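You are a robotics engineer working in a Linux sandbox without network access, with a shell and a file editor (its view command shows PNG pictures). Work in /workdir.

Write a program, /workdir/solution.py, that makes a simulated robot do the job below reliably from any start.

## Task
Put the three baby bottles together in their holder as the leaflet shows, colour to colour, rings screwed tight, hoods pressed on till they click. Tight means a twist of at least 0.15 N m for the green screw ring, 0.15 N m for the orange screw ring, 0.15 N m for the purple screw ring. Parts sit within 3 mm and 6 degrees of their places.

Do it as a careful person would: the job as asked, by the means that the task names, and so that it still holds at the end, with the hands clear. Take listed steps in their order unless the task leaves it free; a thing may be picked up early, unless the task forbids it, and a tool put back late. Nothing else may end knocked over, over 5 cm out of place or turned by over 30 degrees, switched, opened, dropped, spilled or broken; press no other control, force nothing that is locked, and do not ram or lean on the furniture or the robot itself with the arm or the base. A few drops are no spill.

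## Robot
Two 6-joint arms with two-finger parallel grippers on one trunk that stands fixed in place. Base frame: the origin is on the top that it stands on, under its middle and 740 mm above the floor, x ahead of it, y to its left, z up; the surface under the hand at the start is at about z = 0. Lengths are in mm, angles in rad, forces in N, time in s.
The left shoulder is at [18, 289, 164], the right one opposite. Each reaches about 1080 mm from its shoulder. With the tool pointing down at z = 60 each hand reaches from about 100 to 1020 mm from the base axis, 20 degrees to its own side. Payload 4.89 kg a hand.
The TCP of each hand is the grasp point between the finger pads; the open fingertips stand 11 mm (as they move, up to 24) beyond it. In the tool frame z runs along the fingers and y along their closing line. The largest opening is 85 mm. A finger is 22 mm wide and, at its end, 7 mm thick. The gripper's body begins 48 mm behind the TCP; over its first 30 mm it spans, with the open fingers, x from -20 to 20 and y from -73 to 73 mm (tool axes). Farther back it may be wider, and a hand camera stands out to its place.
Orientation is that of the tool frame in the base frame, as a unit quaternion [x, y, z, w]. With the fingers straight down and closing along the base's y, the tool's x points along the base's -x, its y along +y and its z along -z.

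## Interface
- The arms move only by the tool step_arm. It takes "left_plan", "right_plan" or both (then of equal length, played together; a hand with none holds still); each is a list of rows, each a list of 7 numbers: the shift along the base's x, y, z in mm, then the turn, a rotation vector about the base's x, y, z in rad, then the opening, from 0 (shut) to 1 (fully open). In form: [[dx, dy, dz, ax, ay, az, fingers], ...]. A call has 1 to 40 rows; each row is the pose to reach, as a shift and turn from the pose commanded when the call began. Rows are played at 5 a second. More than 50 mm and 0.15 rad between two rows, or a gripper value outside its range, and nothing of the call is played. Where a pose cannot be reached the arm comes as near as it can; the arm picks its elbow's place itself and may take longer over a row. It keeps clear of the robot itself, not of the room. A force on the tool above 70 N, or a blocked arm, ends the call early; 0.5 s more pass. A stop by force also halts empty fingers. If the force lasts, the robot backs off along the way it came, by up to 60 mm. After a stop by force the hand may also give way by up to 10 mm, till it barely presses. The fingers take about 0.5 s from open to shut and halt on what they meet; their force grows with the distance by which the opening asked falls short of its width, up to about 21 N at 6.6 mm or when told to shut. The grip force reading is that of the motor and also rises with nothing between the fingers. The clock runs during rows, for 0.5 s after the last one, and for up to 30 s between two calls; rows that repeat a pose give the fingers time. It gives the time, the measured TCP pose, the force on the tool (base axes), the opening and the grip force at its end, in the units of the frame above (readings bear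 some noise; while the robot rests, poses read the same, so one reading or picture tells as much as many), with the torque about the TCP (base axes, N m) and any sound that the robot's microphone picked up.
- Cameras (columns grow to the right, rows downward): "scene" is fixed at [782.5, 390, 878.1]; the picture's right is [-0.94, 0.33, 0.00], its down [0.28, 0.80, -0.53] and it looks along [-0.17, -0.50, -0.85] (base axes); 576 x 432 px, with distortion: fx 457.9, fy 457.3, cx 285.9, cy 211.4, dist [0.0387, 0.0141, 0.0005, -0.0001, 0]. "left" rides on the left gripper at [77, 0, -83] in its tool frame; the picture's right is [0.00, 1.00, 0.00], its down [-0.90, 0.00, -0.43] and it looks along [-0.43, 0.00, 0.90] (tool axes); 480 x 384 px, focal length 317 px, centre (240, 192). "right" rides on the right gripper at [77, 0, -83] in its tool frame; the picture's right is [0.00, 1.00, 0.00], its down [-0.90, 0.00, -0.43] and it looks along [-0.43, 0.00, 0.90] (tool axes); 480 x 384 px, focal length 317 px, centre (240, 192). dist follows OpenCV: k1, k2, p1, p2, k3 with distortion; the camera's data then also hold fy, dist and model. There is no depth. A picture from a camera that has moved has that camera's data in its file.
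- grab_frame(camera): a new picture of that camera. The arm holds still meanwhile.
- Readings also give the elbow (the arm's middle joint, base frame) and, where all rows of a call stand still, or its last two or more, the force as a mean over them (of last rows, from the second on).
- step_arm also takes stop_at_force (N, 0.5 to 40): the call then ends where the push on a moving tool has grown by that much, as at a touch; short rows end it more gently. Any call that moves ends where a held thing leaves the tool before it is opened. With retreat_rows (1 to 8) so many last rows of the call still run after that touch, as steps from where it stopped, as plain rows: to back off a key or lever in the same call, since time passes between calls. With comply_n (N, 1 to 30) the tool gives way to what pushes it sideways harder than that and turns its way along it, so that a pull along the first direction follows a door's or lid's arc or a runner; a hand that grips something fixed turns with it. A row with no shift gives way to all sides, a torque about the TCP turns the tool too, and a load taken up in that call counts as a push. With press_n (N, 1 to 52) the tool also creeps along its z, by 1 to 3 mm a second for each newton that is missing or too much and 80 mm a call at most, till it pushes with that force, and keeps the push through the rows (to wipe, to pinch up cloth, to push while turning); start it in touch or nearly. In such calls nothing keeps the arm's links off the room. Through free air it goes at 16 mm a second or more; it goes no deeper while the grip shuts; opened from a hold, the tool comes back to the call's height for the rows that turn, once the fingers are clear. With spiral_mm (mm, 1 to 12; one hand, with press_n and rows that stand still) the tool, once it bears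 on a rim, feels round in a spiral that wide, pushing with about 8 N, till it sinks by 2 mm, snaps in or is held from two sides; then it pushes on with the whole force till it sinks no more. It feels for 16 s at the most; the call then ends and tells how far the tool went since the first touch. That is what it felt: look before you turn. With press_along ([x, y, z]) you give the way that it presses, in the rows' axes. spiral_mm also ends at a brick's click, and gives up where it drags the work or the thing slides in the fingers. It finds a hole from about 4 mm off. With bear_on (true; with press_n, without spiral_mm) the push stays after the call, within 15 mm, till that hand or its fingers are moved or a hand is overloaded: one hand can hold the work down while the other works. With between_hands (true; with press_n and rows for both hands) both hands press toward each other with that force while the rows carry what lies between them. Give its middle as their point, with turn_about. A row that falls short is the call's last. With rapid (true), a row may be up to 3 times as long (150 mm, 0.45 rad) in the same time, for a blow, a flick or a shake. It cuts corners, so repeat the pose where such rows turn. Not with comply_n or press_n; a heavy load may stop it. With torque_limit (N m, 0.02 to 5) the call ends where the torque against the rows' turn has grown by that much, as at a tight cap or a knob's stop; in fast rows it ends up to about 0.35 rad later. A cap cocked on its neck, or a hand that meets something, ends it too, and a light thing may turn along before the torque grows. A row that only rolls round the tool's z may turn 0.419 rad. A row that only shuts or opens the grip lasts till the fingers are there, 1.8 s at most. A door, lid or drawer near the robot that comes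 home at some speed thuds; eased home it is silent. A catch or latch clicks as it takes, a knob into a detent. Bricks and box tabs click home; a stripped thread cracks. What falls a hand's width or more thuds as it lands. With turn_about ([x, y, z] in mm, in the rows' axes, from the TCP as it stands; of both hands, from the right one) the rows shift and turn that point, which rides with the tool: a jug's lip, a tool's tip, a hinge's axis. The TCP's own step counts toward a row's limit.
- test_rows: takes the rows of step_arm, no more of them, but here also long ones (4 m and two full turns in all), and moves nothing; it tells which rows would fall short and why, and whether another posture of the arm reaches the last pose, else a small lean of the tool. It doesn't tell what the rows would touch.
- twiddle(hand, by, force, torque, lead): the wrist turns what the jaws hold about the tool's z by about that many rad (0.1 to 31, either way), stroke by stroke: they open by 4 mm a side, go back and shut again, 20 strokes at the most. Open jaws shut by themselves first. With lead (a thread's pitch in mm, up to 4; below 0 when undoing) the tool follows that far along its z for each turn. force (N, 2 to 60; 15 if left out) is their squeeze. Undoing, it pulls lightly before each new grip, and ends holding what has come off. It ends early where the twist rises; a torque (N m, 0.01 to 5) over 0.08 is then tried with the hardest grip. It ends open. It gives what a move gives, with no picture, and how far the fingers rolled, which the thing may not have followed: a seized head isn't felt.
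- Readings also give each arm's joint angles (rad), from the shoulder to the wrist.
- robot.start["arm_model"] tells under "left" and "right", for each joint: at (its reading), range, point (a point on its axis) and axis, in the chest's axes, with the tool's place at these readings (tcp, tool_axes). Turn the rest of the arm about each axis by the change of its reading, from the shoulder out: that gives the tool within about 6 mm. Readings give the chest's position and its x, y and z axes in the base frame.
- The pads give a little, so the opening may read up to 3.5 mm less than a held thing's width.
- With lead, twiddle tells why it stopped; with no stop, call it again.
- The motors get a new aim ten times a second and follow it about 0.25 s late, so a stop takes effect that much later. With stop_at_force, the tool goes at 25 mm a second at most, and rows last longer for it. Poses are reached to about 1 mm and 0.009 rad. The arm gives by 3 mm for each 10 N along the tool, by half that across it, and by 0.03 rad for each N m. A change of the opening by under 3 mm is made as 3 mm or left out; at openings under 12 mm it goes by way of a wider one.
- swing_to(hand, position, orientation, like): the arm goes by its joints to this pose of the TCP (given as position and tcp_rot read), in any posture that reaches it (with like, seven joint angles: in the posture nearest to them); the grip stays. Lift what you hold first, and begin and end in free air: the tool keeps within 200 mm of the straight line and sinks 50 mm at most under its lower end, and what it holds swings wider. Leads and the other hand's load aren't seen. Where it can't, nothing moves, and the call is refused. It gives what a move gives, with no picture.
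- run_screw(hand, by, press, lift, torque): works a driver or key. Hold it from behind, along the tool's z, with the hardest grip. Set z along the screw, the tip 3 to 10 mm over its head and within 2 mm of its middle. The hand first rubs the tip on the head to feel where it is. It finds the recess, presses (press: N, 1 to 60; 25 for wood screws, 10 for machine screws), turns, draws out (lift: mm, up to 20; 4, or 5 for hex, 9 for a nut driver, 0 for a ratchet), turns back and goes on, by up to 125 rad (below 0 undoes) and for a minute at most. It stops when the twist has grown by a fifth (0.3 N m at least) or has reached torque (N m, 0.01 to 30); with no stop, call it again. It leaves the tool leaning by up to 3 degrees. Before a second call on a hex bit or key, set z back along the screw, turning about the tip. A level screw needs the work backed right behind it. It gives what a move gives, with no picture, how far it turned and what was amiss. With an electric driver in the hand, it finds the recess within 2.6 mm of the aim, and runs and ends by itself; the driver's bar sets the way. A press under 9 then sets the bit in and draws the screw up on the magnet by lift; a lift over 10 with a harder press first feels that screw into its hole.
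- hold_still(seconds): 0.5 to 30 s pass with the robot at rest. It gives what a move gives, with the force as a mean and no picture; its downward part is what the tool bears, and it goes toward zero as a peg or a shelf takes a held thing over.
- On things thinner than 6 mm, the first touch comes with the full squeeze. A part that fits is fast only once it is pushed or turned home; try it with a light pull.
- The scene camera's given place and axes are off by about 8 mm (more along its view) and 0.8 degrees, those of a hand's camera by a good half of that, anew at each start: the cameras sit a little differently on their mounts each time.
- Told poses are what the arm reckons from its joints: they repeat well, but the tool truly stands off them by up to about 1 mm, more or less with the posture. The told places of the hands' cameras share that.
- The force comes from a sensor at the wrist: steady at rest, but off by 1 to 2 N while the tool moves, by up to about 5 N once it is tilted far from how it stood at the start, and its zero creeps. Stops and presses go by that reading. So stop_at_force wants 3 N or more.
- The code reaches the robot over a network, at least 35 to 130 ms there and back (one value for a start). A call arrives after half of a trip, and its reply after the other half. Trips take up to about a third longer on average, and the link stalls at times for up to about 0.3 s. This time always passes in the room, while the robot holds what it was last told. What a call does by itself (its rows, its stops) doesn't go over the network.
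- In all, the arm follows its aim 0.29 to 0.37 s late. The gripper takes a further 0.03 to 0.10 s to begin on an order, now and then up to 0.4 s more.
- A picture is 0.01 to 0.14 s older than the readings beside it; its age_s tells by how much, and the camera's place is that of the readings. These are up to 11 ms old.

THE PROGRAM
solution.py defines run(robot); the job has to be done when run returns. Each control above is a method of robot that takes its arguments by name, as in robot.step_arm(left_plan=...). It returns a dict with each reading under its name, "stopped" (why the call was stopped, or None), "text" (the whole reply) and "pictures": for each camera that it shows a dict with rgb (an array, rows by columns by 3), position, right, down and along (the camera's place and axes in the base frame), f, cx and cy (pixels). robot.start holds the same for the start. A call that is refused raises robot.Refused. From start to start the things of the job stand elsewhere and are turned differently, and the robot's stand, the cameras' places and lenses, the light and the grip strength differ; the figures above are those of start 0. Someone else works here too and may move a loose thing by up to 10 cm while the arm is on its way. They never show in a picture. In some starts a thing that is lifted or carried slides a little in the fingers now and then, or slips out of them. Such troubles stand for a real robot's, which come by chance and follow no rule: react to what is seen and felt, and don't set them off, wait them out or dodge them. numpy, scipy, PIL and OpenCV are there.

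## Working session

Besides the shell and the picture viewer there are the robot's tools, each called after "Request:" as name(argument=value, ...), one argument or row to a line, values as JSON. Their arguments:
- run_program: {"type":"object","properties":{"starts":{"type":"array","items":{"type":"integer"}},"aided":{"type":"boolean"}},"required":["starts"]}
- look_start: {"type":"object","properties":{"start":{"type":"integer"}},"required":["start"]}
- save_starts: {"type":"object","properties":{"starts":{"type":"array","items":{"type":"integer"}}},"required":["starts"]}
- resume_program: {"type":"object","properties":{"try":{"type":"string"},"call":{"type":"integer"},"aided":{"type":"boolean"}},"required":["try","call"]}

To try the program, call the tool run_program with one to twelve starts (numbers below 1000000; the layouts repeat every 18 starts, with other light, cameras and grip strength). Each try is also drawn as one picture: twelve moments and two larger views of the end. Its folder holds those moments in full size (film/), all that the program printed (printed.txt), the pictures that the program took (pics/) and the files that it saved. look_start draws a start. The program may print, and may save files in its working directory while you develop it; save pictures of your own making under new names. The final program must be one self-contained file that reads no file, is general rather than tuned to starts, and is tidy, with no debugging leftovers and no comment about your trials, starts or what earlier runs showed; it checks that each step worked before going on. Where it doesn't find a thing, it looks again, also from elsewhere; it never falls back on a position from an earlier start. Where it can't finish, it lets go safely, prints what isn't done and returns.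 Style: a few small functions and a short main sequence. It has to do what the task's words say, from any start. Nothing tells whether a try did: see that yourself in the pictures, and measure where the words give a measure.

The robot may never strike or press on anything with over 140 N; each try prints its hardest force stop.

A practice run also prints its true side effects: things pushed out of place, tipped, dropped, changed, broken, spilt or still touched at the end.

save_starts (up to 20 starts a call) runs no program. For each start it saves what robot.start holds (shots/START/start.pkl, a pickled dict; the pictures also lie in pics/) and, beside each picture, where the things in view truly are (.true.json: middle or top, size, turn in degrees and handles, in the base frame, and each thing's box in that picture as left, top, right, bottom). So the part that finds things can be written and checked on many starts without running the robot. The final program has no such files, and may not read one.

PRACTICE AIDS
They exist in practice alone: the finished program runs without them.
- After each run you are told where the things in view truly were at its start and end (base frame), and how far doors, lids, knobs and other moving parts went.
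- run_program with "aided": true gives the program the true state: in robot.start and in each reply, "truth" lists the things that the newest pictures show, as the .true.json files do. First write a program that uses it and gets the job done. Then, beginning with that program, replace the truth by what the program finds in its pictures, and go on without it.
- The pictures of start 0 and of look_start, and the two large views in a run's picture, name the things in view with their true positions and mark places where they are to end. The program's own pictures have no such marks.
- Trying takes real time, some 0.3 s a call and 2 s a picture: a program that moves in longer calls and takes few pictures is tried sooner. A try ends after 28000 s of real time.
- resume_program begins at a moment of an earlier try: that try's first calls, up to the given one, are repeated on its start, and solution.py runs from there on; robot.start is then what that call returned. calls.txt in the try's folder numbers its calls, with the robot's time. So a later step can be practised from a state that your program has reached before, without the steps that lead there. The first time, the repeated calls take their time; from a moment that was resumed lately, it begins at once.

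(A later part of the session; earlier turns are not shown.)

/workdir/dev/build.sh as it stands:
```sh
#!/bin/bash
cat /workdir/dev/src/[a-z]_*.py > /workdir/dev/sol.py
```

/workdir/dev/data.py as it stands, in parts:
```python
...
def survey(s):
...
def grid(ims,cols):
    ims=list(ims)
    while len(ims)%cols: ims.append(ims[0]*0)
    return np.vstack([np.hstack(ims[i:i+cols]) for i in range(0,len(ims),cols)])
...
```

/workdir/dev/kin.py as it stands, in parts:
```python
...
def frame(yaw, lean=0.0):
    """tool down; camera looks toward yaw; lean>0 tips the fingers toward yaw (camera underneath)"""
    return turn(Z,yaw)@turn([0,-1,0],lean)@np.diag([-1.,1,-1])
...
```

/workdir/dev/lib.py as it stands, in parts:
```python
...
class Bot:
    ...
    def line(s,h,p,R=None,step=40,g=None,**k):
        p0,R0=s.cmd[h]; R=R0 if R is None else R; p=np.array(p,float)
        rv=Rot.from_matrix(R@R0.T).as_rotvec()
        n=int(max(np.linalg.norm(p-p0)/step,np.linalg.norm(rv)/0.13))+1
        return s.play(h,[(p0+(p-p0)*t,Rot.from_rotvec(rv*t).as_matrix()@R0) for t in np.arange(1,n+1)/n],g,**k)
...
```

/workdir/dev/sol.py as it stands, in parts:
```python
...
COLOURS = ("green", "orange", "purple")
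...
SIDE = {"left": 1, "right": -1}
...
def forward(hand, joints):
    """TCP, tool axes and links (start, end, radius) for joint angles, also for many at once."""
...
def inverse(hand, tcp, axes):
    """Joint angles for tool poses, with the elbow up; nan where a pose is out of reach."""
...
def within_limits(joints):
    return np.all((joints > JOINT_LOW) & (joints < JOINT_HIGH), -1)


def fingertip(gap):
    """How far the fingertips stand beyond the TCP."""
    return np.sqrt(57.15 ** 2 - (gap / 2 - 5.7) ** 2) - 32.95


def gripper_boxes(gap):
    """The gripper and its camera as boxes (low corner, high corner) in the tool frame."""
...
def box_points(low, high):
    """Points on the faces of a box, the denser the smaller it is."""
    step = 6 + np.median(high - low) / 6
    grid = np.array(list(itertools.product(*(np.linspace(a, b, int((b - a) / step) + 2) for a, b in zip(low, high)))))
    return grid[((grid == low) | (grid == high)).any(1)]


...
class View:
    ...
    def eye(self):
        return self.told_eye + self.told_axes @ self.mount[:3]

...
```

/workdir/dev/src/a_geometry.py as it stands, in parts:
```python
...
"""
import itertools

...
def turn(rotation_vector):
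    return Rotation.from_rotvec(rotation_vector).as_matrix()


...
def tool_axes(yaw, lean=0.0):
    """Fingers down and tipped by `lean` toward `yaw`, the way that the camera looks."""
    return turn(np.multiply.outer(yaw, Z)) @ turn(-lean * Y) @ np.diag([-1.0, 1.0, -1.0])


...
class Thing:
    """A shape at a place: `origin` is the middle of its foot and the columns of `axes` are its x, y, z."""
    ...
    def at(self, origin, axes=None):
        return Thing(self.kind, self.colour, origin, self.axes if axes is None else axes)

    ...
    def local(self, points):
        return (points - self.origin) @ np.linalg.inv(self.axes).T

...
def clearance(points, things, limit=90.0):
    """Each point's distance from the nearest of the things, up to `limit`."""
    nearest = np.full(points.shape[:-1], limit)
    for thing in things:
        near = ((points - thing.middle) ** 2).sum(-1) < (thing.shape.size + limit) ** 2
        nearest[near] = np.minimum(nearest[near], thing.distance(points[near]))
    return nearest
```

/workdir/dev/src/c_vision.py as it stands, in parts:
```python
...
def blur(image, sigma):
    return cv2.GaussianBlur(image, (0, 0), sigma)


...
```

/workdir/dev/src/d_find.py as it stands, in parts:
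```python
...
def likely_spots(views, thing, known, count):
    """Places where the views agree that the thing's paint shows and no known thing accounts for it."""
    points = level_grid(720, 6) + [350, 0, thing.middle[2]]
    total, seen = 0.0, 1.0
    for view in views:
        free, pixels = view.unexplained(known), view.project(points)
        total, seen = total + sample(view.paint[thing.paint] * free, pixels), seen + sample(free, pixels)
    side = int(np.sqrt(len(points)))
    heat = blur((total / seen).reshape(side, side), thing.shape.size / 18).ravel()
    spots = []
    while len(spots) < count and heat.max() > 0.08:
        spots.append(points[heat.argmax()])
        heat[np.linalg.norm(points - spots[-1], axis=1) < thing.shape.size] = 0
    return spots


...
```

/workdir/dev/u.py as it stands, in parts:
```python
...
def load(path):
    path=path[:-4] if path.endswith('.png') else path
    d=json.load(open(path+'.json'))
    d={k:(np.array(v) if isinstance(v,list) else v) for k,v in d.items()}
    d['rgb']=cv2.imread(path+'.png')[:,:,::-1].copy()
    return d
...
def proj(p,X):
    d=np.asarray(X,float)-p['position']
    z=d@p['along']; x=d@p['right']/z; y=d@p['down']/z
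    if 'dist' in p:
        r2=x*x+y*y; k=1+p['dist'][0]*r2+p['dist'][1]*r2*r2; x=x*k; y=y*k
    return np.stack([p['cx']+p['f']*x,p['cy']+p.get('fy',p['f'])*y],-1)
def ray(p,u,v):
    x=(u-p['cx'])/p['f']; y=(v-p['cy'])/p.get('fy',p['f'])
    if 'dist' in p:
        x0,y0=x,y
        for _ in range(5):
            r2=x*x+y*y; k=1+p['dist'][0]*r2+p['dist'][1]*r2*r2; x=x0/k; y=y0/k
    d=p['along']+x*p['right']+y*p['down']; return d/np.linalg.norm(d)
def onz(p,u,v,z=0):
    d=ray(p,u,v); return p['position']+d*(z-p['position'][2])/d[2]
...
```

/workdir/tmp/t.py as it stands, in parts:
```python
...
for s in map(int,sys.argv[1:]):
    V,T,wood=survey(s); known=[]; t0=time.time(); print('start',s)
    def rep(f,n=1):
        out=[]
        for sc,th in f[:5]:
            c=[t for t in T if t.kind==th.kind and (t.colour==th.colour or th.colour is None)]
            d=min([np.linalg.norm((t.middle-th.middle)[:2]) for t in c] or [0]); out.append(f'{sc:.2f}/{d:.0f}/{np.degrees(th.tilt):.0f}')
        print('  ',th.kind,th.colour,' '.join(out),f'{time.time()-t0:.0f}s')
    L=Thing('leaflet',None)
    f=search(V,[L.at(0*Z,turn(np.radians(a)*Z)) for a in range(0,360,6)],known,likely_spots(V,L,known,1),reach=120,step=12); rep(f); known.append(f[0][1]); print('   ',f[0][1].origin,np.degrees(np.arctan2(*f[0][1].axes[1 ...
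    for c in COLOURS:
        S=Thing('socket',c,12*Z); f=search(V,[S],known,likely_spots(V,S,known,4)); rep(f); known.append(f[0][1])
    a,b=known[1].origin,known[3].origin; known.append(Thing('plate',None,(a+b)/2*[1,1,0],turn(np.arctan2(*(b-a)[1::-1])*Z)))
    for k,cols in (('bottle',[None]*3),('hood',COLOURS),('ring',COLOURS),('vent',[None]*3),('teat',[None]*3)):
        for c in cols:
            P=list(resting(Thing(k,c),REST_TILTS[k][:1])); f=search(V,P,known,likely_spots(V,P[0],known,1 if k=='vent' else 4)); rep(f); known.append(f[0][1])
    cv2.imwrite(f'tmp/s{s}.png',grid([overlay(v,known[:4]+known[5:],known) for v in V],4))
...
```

```bash
cd /workdir; python - <<'E'
s=open('dev/src/d_find.py').read()
s=s.replace('''    total, seen = 0.0, 1.0
''','''    total, seen = 0.0, 2.0
''')
s=s.replace('''    heat = blur((total / seen).reshape(side, side), thing.shape.size / 18).ravel()
''','''    share = (total / seen).reshape(side, side)
    heat = (blur(share, thing.shape.size / 18) - blur(share, thing.shape.size / 6)).ravel()
''').replace("heat.max() > 0.08","heat.max() > 0.03")
open('dev/src/d_find.py','w').write(s)
s=open('tmp/t.py').read()
s=s.replace("('hood',COLOURS),('ring',COLOURS)","('ring',COLOURS),('hood',COLOURS)").replace("1 if k=='vent' else 4","3 if k=='vent' else 6").replace("likely_spots(V,S,known,4)","likely_spots(V,S,known,6)")
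s=s.replace('''        for sc,th in f[:5]:''','''        f=[x for i,x in enumerate(f) if all(np.linalg.norm(x[1].middle-y[1].middle)>8 for y in f[:i])]
        for sc,th in f[:2]:''').replace("print('  ',th.kind,th.colour,' '.join(out),f'{time.time()-t0:.0f}s')","print(th.kind[0]+(th.colour or ' ')[0],' '.join(out),end=' | ')").replace("/{np.degrees(th.tilt):.0f}","").replace("print('start',s)","print('\\nstart',s,end=' ')").replace("print('   ',f[0][1].origin,np.degrees(np.arctan2(*f[0][1].axes[1::-1,0])))","print(f[0][1].origin.round(),np.degrees(np.arctan2(*f[0][1].axes[1::-1,0])).round(),end=' ')")
open('tmp/t.py','w').write(s)
E
dev/build.sh; (python tmp/t.py 18 19 20 21 22 23 > tmp/o1.txt 2>&1 & python tmp/t.py 24 25 26 27 30 34 > tmp/o2.txt 2>&1; wait); cat tmp/o1.txt tmp/o2.txt
```

```text
start 18 l  0.56/0 | [ 211. -149.    0.] 7.0 sg 0.57/6 0.29/164 | so 0.59/8 0.31/766 | sp 0.66/9 0.43/10 | b  0.59/8 0.54/8 | b  0.54/8 0.47/8 | b  0.46/8 0.38/581 | rg 0.57/8 0.47/132 | ro 0.56/8 0.45/72 | rp 0.66/7 0.48/130 | hg 0.56/7 0.56/125 | ho 0.57/7 0.21/582 | hp 0.62/122 0.56/7 | v  0.48/7 0.41/3 | v  0.41/3 0.41/2 | v  0.41/2 0.37/1023 | t  0.35/7 0.27/8 | t  0.29/6 0.27/8 | t  0.29/6 0.27/8 | 
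start 19 l  0.66/0 | [ 281. -201.    0.] -9.0 sg 0.64/2 0.27/259 | so 0.58/2 0.29/273 | sp 0.64/4 0.28/416 | b  0.67/2 0.64/5 | b  0.64/5 0.57/4 | b  0.57/4 0.31/564 | rg 0.78/1 0.63/129 | ro 0.74/2 0.63/65 | rp 0.78/3 0.66/124 | hg 0.71/1 0.51/128 | ho 0.75/1 0.17/540 | hp 0.77/3 0.61/129 | v  0.59/4 0.58/5 | v  0.58/5 0.53/2 | v  0.53/2 0.35/1053 | t  0.47/2 0.40/2 | t  0.40/2 0.36/5 | t  0.36/5 0.15/387 | 
start 20 l  0.71/0 | [ 271. -181.    0.] -4.0 sg 0.77/6 0.29/324 | so 0.68/4 0.28/777 | sp 0.74/2 0.30/329 | b  0.75/6 0.74/6 | b  0.74/6 0.73/3 | b  0.72/3 0.31/579 | rg 0.82/3 0.66/126 | ro 0.81/3 0.58/172 | rp 0.81/1 0.66/133 | hg 0.82/3 0.56/127 | ho 0.68/0 0.18/655 | hp 0.79/3 0.65/135 | v  0.69/7 0.67/6 | v  0.67/6 0.67/4 | v  0.67/4 0.24/1008 | t  0.50/1 0.41/6 | t  0.41/6 0.31/5 | t  0.31/5 0.20/349 | 
start 21 l  0.71/0 | [256.  15.  -0.] -9.0 sg 0.78/1 0.29/253 | so 0.70/2 0.28/200 | sp 0.74/2 0.34/287 | b  0.72/2 0.65/1 | b  0.65/1 0.63/5 | b  0.63/5 0.29/574 | rg 0.78/1 0.61/135 | ro 0.82/1 0.60/65 | rp 0.81/1 0.64/126 | hg 0.77/1 0.63/133 | ho 0.74/1 0.18/549 | hp 0.82/0 0.69/125 | v  0.68/0 0.60/2 | v  0.60/2 0.57/2 | v  0.57/2 0.27/1024 | t  0.48/1 0.46/0 | t  0.46/0 0.38/4 | t  0.38/4 0.21/347 | 
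start 22 l  0.69/0 | [252. -22.   0.] 4.0 sg 0.63/5 0.29/163 | so 0.58/5 0.35/12 | sp 0.62/5 0.44/8 | b  0.74/4 0.54/8 | b  0.54/8 0.51/7 | b  0.51/7 0.30/566 | rg 0.78/2 0.62/129 | ro 0.76/2 0.65/66 | rp 0.87/2 0.69/127 | hg 0.76/1 0.59/124 | ho 0.79/2 0.16/521 | hp 0.88/0 0.86/124 | v  0.72/2 0.61/3 | v  0.61/3 0.59/5 | v  0.59/5 0.26/981 | t  0.55/1 0.34/8 | t  0.34/8 0.28/8 | t  0.30/8 0.28/8 | 
start 23 l  0.61/0 | [217. -40.   0.] -8.0 sg 0.69/3 0.30/371 | so 0.59/3 0.27/400 | sp 0.68/2 0.30/349 | b  0.68/3 0.65/2 | b  0.65/2 0.61/5 | b  0.61/5 0.29/632 | rg 0.70/3 0.56/124 | ro 0.74/3 0.52/255 | rp 0.73/1 0.57/169 | hg 0.68/3 0.57/125 | ho 0.60/5 0.19/578 | hp 0.68/3 0.59/165 | v  0.56/3 0.55/3 | v  0.55/3 0.53/2 | v  0.53/2 0.31/1013 | t  0.45/1 0.40/3 | t  0.44/1 0.40/3 | t  0.44/1 0.40/3 | 
start 24 l  0.63/0 | [ 226. -137.   -0.] 6.0 sg 0.72/2 0.29/451 | so 0.70/2 0.29/897 | sp 0.65/3 0.30/296 | b  0.76/4 0.67/4 | b  0.67/4 0.48/9 | b  0.48/9 0.33/588 | rg 0.62/6 0.32/148 | ro 0.38/65 0.38/8 | rp 0.59/5 0.38/188 | hg 0.41/9 0.39/138 | ho 0.38/8 0.37/57 | hp 0.48/10 0.44/175 | v  0.50/8 0.50/8 | v  0.49/8 0.38/10 | v  0.38/10 0.29/1060 | t  0.48/2 0.47/4 | t  0.47/4 0.33/5 | t  0.33/5 0.19/388 | 
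start 25 l  0.60/0 | [244.  -2.  -0.] -4.0 sg 0.51/5 0.43/8 | so 0.50/3 0.47/5 | sp 0.52/4 0.40/10 | b  0.57/12 0.52/8 | b  0.52/8 0.51/2 | b  0.51/2 0.25/469 | rg 0.59/166 0.58/5 | ro 0.55/7 0.53/62 | rp 0.59/125 0.57/6 | hg 0.54/7 0.38/161 | ho 0.50/6 0.18/521 | hp 0.55/4 0.45/133 | v  0.45/4 0.42/2 | v  0.49/4 0.48/5 | v  0.42/2 0.40/6 | t  0.41/5 0.35/7 | t  0.35/7 0.29/6 | t  0.31/7 0.29/6 | 
start 26 l  0.63/0 | [239.  15.   0.] 0.0 sg 0.75/2 0.27/116 | so 0.64/2 0.26/228 | sp 0.69/1 0.29/371 | b  0.71/2 0.70/2 | b  0.70/2 0.63/3 | b  0.63/3 0.26/451 | rg 0.75/1 0.66/128 | ro 0.78/1 0.61/65 | rp 0.76/1 0.66/126 | hg 0.80/1 | ho 0.76/0 0.19/574 | hp 0.83/1 0.54/126 | v  0.68/4 0.66/2 | v  0.66/2 0.65/3 | v  0.65/3 0.29/1019 | t  0.40/1 0.39/1 | t  0.39/1 0.34/5 | t  0.34/5 0.19/320 | 
start 27 l  0.74/0 | [ 194. -219.    0.] 33.0 sg 0.89/2 0.40/307 | so 0.85/2 0.32/296 | sp 0.89/2 0.34/404 | b  0.81/2 0.76/2 | b  0.76/2 0.70/1 | b  0.70/1 0.33/409 | rg 0.82/2 0.60/243 | ro 0.79/2 0.48/71 | rp 0.83/3 0.53/148 | hg 0.77/3 0.58/244 | ho 0.64/4 0.34/1114 | hp 0.70/7 0.31/138 | v  0.78/1 0.78/3 | v  0.78/3 0.77/1 | v  0.77/1 0.27/904 | t  0.44/4 0.36/9 | t  0.36/9 0.34/2 | t  0.34/2 0.18/346 | 
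start 30 l  0.71/0 | [ 207. -237.    0.] 39.0 sg 0.82/1 0.45/377 | so 0.81/2 0.28/270 | sp 0.85/3 0.33/276 | b  0.75/2 0.72/1 | b  0.72/1 0.31/402 | b  0.31/402 0.23/444 | rg 0.82/4 0.62/130 | ro 0.77/5 0.52/76 | rp 0.82/4 0.57/138 | hg 0.74/3 0.40/127 | ho 0.65/2 0.12/947 | hp 0.70/5 0.45/126 | v  0.71/2 0.71/4 | v  0.71/4 0.67/5 | v  0.67/5 0.40/47 | t  0.44/2 0.40/1 | t  0.40/1 0.30/1 | t  0.30/1 0.16/369 | 
start 34 l  0.57/0 | [ 190. -233.    0.] 32.0 sg 0.59/5 0.32/381 | so 0.59/5 0.29/279 | sp 0.61/4 0.36/365 | b  0.58/7 0.57/5 | b  0.57/5 0.55/3 | b  0.56/4 0.32/394 | rg 0.67/3 0.57/202 | ro 0.59/3 0.54/78 | rp 0.70/6 0.51/153 | hg 0.71/12 0.50/215 | ho 0.60/8 0.28/357 | hp 0.63/12 0.54/163 | v  0.44/3 0.37/14 | v  0.38/3 0.37/14 | v  0.37/14 0.28/396 | t  0.41/5 0.41/3 | t  0.41/3 0.34/2 | t  0.34/5 0.16/353 | 
```

```bash
cd /workdir/dev/src; cat > e_plan.py <<'E'


# ---------------------------------------------------------------- planning

Grip = collections.namedtuple("Grip", "lowest overlap opened closed")
# lowest: height of the pads' lowest corner on the part; overlap: how far the tips reach past its axis.
GRIPS = {"bottle": Grip(58, 13, 66, 0), "vent": Grip(60.5, 7, 50, 0), "teat": Grip(6.5, 5, 42, 22),
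         "ring": Grip(2.5, 7, 58, 0), "hood": Grip(6, 7, 58, 43)}
LEANS = np.radians([0, 15, -15, 30, -30, 45, -45, 60, -60, 75, -75])
SPINS = np.radians(np.arange(0, 360, 7.5))
ARM_MARGIN, ROOMY, HOVER = 6.0, 7.0, 110.0
STANDS = [(np.array([60.0, 420.0 * side, 0.0]), np.array([60.0, 420.0 * side, 164.0]), 75) for side in (1, -1)]
MAST = (np.array([-20.0, 0.0, 0.0]), np.array([-20.0, 0.0, 900.0]), 65)


def grip_poses(part, lean, spins=SPINS):
    """TCPs and tool axes that hold the part at this lean from its axis, for each spin round it."""
    grip = GRIPS[part.kind]
    axes = part.axes @ tool_axes(spins, lean)
    contact = part.world((grip.lowest + 11 * abs(np.sin(lean)) + grip.overlap * abs(np.cos(lean))) * Z)
    return contact - (fingertip(grip.opened - 10) - grip.overlap) * axes[..., 2], axes


def capsule_distance(points, start, end, radius):
    offset, run = points - start[..., None, :], (end - start)[..., None, :]
    along = np.clip((offset * run).sum(-1) / (run * run).sum(-1), 0, 1)
    return np.linalg.norm(offset - along[..., None] * run, axis=-1) - radius


class Space:
    """What one arm must keep clear of, with its fingers `gap` apart and perhaps a load in the tool frame."""

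    def __init__(self, hand, things, other_arm, gap, load=None):
        self.hand, self.things, self.capsules = hand, things, [*other_arm, MAST]
        self.tool = np.vstack([box_points(*box) for box in gripper_boxes(gap)]
                              + ([load.world(load.shape.skin)] if load else []))

    def room(self, joints):
        """The least clearance in each posture; -inf outside the joints' limits."""
        room, legal = np.full(len(joints), -np.inf), within_limits(joints)
        if not legal.any():
            return room
        tcp, axes, links = forward(self.hand, joints[legal])
        points, radii = [tcp[:, None] + self.tool @ axes.transpose(0, 2, 1)], [np.zeros(len(self.tool))]
        for start, end, radius in links[::-1]:
            count = int(np.linalg.norm(end[0] - start[0]) / 25) + 2
            points.append(np.linspace(start, end, count, axis=1))
            radii.append(np.full(count, radius + ARM_MARGIN))
        hand_end = sum(len(r) for r in radii[:3])
        points, radii = np.concatenate(points, 1), np.concatenate(radii)
        free = np.minimum(clearance(points, self.things), points[..., 2])
        free = np.minimum(free, np.maximum(points[..., 2] - 320, 620 - np.abs(points[..., 1])))
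        for capsule in self.capsules:
            free = np.minimum(free, capsule_distance(points, *capsule) - 20)
        for capsule in [*STANDS, *links[:2]]:
            free[:, :hand_end] = np.minimum(free[:, :hand_end], capsule_distance(points[:, :hand_end], *capsule) - 10)
        room[legal] = (free - radii).min(1)
        return room

    def room_above(self, tcp, axes, rises=(0, HOVER)):
        """The least clearance at each tool pose and straight above it."""
        return np.min([self.room(inverse(self.hand, tcp + rise * Z, axes)) for rise in rises], 0)
E
cd /workdir; sed -i 's/^import itertools/import collections\nimport itertools/' dev/src/a_geometry.py; dev/build.sh
cat >> dev/data.py <<'E'
def world(s):
    V,T,_=survey(s); K=pickle.load(open(f'/workdir/tmp/known{s}.pkl','rb'))
    L=Thing(*K[0]); S={t.colour:t for t in T if t.kind=='socket'}; a,b=S['green'].origin,S['purple'].origin
    plate=Thing('plate',None,(a+b)/2*[1,1,0],turn(np.arctan2(*(b-a)[1::-1])*Z))
    parts=[t for t in T if t.kind not in('socket','vent')]+[Thing(*k) for k in K if k[0]=='vent']
    return L,plate,S,parts
E
cat > tmp/t2.py <<'E'
import sys,time; sys.path.insert(0,'/workdir/dev')
from data import *
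SEAT={'bottle':12,'vent':58,'teat':124,'ring':117,'hood':127}
for s in map(int,sys.argv[1:]):
    L,plate,S,parts=world(s); fixed=[L,plate,*S.values()]; t0=time.time(); print('\nstart',s,L.origin.round())
    placed=[]
    for kind in SEAT:
        todo=[p for p in parts if p.kind==kind]; cols=list(COLOURS)
        for part in todo:
            col=part.colour or cols.pop(); goal=part.at(S[col].origin*[1,1,0]+SEAT[kind]*Z,np.eye(3))
            others=fixed+[p for p in parts if p is not part]; res=[]
            for h in SIDE:
                sp=Space(h,others+placed,[],GRIPS[kind].opened); sp2=Space(h,others+[p for p in placed if p.colour!=col],[],GRIPS[kind].opened); best=(-99,0,0,0)
                for lean in LEANS:
                    a=sp.room_above(*grip_poses(part,lean)).max()
                    if a<-30: continue
                    b=sp2.room_above(*grip_poses(goal,lean)).max()
                    best=max(best,(min(a,b,ROOMY)-abs(lean)*3,np.degrees(lean),a,b))
                    if best[0]>ROOMY-abs(lean)*3-.01: break
                res.append(best)
            i=int(res[1]>res[0]); print(kind[0]+col[0],'LR'[i],'%.0f:%.0f/%.0f'%res[i][1:],'' if res[i][0]>0 else ('BAD',part.origin,res),end=' | ')
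            parts.remove(part); goal.colour=col; placed.append(goal)
        if kind=='ring':
            for col in COLOURS:
                out=[]
                for h in SIDE:
                    sp=Space(h,fixed+parts+[p for p in placed if p.colour!=col],[],55)
                    r=sp.room_above(np.tile(S[col].origin*[1,1,0]+148*Z,(len(SPINS),1)),tool_axes(SPINS),(0,60)); out.append(int((r>2).sum()))
                print('screw',out,end=' ')
    print(round(time.time()-t0))
E
(python tmp/t2.py 18 19 20 21 22 23 > tmp/o1.txt 2>&1 & python tmp/t2.py 24 25 26 27 30 34 > tmp/o2.txt 2>&1; wait); cat tmp/o1.txt tmp/o2.txt
```

```text
start 18 [ 211. -149.    0.]
bg L 0:24/24  | bo L 0:24/24  | bp L 15:24/24  | vp L 60:2/24 ('BAD', array([601.82,  64.29,   4.76]), [(np.float64(-1.6415926535897931), np.float64(59.99999999999999), np.float64(1.5), np.float64(24.0)), (np.float64(-4.543999665973595), np.float64(45.0), np.float64(-2.18780517578125), np.float64(24.0))]) | vo R 75:8/9  | vg L 15:6/24  | tp L 30:7/24  | to L 30:7/24  | tg L 0:8/24  | rg R 0:4/24  | ro L 0:4/24  | rp L 0:4/24  | screw [45, 46] screw [46, 46] screw [45, 46] hg L 0:8/24  | ho L 0:8/24  | hp L 0:8/24  | 16

start 19 [ 281. -201.    0.]
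bg L 0:24/24  | bo R 0:20/24  | bp R 15:6/24  | vp L 30:7/24  | vo L 15:6/24  | vg R 75:9/24  | tp R 15:8/24  | to R 0:8/24  | tg L 0:8/24  | rg R 0:4/24  | ro L 0:4/24  | rp L 0:4/24  | screw [46, 46] screw [46, 46] screw [45, 46] hg L 0:8/24  | ho L 0:8/24  | hp L 0:8/24  | 13

start 20 [ 271. -181.    0.]
bg L 0:24/24  | bo L 0:24/24  | bp R 30:9/18  | vp L 15:6/24  | vo L 75:4/15  | vg R 75:12/15  | tp R 15:8/24  | to R 0:6/24  | tg R 0:8/24  | rg R 0:4/24  | ro R 0:4/24  | rp L 0:4/24  | screw [46, 46] screw [46, 46] screw [46, 45] hg R 0:8/24  | ho L 0:8/24  | hp L 0:8/24  | 13

start 21 [256.  15.  -0.]
bg L 0:24/24  | bo R 0:19/24  | bp R 0:7/24  | vp R 75:7/24  | vo L 75:2/8 ('BAD', array([663.02,  81.34,   4.76]), [(np.float64(-2.4269908169872414), np.float64(75.0), np.float64(1.5), np.float64(7.623779296875)), (np.float64(-9.308664237863375), np.float64(75.0), np.float64(-5.381673420876133), np.float64(20.155643463134766))]) | vg L 15:6/24  | tp R 0:8/24  | to R 0:8/24  | tg R 0:8/24  | rg L 0:4/24  | ro L 0:4/24  | rp L 0:4/24  | screw [46, 46] screw [46, 46] screw [46, 46] hg L 0:8/24  | ho L 0:8/24  | hp L 0:8/24  | 13

start 22 [252. -22.   0.]
bg L 0:24/24  | bo R 0:21/24  | bp R 0:24/24  | vp R 75:6/24  | vo R 75:8/17  | vg L 15:6/24  | tp R 0:8/24  | to R 0:8/24  | tg R 0:8/24  | rg R 0:4/24  | ro L 0:4/24  | rp L 0:4/24  | screw [46, 45] screw [46, 46] screw [46, 46] hg L 0:8/24  | ho L 0:8/24  | hp L 0:8/24  | 13

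start 23 [217. -40.   0.]
bg L 0:24/24  | bo R 15:-9/24 ('BAD', array([ 663., -430.,    0.]), [(-99, 0, 0, 0), (np.float64(-9.906282620481118), np.float64(14.999999999999998), np.float64(-9.120884457083669), np.float64(24.0))]) | bp L 15:7/24  | vp R 60:10/24  | vo L 15:-1/24 ('BAD', array([614.35,  98.69,   4.76]), [(np.float64(-1.7853981633974483), np.float64(14.999999999999998), np.float64(-1.0), np.float64(24.0)), (np.float64(-7.846691439545835), np.float64(75.0), np.float64(-3.9197006225585938), np.float64(5.965200447654112))]) | vg L 30:7/24  | tp R 15:-9/24 ('BAD', array([ 641., -347.,    0.]), [(np.float64(-20.726580933728492), np.float64(29.999999999999996), np.float64(-19.155784606933594), np.float64(24.0)), (np.float64(-9.989173883442877), np.float64(14.999999999999998), np.float64(-9.203775720045428), np.float64(24.0))]) | to L 30:7/24  | tg L 0:8/24  | rg L 0:4/24  | ro L 0:4/24  | rp R 0:4/24  | screw [46, 45] screw [46, 46] screw [46, 45] hg L 0:8/24  | ho L 0:8/24  | hp L 0:8/24  | 18

start 24 [ 226. -137.   -0.]
bg L 0:24/24  | bo L 15:24/24  | bp L 45:13/24  | vp L 30:7/24  | vo L 15:6/24  | vg R 60:5/11  | tp L 30:7/24  | to L 15:8/24  | tg L 0:8/24  | rg L 0:4/24  | ro L 0:4/24  | rp L 0:4/24  | screw [45, 45] screw [46, 46] screw [46, 46] hg L 0:8/24  | ho L 0:8/24  | hp L 0:8/24  | 16

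start 25 [244.  -2.  -0.]
bg L 0:24/24  | bo R 0:24/24  | bp R 0:24/24  | vp L 75:7/24  | vo L -60:6/15  | vg L 30:7/24  | tp R 0:8/24  | to R 0:8/24  | tg R 0:8/24  | rg R 0:4/24  | ro R 0:4/24  | rp L 0:4/24  | screw [46, 46] screw [45, 46] screw [46, 46] hg R 0:8/24  | ho L 0:8/24  | hp L 0:8/24  | 14

start 26 [239.  15.   0.]
bg L 0:16/24  | bo R 0:22/24  | bp R 0:24/24  | vp L 60:9/22  | vo L -75:1/2 ('BAD', array([618.28, 239.95,   4.76]), [(np.float64(-3.063731233082442), np.float64(-75.0), np.float64(0.8632595839047994), np.float64(2.5)), (np.float64(-3.0637312330824917), np.float64(-75.0), np.float64(0.8632595839047497), np.float64(6.5))]) | vg L 60:6/24  | tp R 0:8/24  | to R 0:8/24  | tg R 0:8/24  | rg R 0:4/24  | ro L 0:4/24  | rp L 0:4/24  | screw [46, 46] screw [46, 46] screw [45, 46] hg L 0:8/24  | ho L 0:8/24  | hp L 0:8/24  | 14

start 27 [ 194. -219.    0.]
bg L 15:22/24  | bo L 0:24/24  | bp L 0:24/24  | vp L 75:-3/9 ('BAD', array([293.69, 229.39,   4.76]), [(np.float64(-6.6739736157013985), np.float64(75.0), np.float64(-2.746982798714157), np.float64(9.340770721435547)), (np.float64(-27.18125674724145), np.float64(75.0), np.float64(-23.254265930254206), np.float64(6.324555397033691))]) | vo L 45:4/24  | vg L -75:4/24  | tp L 0:8/24  | to L 0:8/24  | tg L 0:8/24  | rg R 0:4/24  | ro L 0:4/24  | rp L 0:4/24  | screw [46, 46] screw [46, 46] screw [46, 46] hg L 15:5/24  | ho L 0:8/24  | hp L 15:8/24  | 16

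start 30 [ 207. -237.    0.]
bg L 15:24/24  | bo L 0:24/24  | bp L 0:24/24  | vp L 60:2/24 ('BAD', array([178.59, 340.19,   4.76]), [(np.float64(-1.1415926535897931), np.float64(59.99999999999999), np.float64(2.0), np.float64(24.0)), (np.float64(-12.608964897164512), np.float64(-75.0), np.float64(-8.68197408017727), np.float64(-3.296825408935547))]) | vo L 75:4/21  | vg L -75:4/24  | tp L 0:8/24  | to L 0:8/24  | tg L 0:8/24  | rg L 0:4/24  | ro L -15:4/24  | rp L 0:4/24  | screw [46, 46] screw [46, 46] screw [46, 46] hg L 15:5/24  | ho L 0:8/24  | hp R 15:8/24  | 17

start 34 [ 190. -233.    0.]
bg L 15:24/24  | bo L 0:24/24  | bp L 0:24/24  | vp L 75:8/24  | vo L -75:4/20  | vg L 30:-2/24 ('BAD', array([204.61, 318.11,   4.76]), [(np.float64(-3.0707963267948966), np.float64(29.999999999999996), np.float64(-1.5), np.float64(24.0)), (np.float64(-5.141592653589793), np.float64(59.99999999999999), np.float64(-2.0), np.float64(10.5))]) | tp L 0:8/24  | to L 0:8/24  | tg L 0:7/24  | rg R 0:4/24  | ro L -15:4/24  | rp L 0:4/24  | screw [46, 46] screw [46, 46] screw [46, 46] hg L 15:8/24  | ho L 0:8/24  | hp R 15:8/24  | 16
```

```bash
cd /workdir; cat > tmp/h.py <<'E'
import sys; sys.path.insert(0,'dev')
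from data import *
import u
P=u.load('runs/010_start1/pics/007_left')
A=turn(-0.158*Z); L=Thing('leaflet',None,np.array([361.2,-210.4,0])-75*A[:,0],A)
for n,(a,b) in dict(back=(398,230),front=(617,262),far=(385,399),basecorner=(385,130)).items(): print(n,L.local(u.onz(P,a/2,b/2,2)))
o=L.local(P['position']); d=A.T@u.ray(P,470/2,497/2)
for y in (100,120,140): print(o+d*(y-o[1])/d[1])
E
python tmp/h.py
python - <<'E'
import sys; sys.path.insert(0,'/workdir/dev')
from data import *
import u
ims=[]
for s in (18,23,24,27):
    L=world(s)[0]; p=u.load(glob.glob(f'/workdir/runs/01[45]_start{s}/pics/000_scene.png')[0]); im=p['rgb'][:,:,::-1].copy()
    S=L.world(L.shape.skin); px=u.proj(p,S).astype(int)
    for i in range(0,10,2): cv2.line(im,px[i],px[i+1],(0,0,255)); cv2.line(im,px[i],px[(i+2)%10],(0,0,255)); cv2.line(im,px[i+1],px[(i+3)%10],(0,0,255))
    for q in u.proj(p,np.array([[-20+65*np.cos(a),65*np.sin(a),z] for a in np.arange(0,6.3,.2) for z in (0,200,400)])).astype(int): cv2.circle(im,q,1,(0,255,0))
    ims.append(im)
cv2.imwrite('/workdir/tmp/a.png',grid(ims,2))
E
```

```text
back [-108.74  134.06    2.  ]
front [ 58.21 127.18   2.  ]
far [-109.63 -115.94    2.  ]
basecorner [-120.8   217.14    2.  ]
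[-49.47 100.   187.74]
[-52.37 120.   195.41]
[-55.27 140.   203.09]
```

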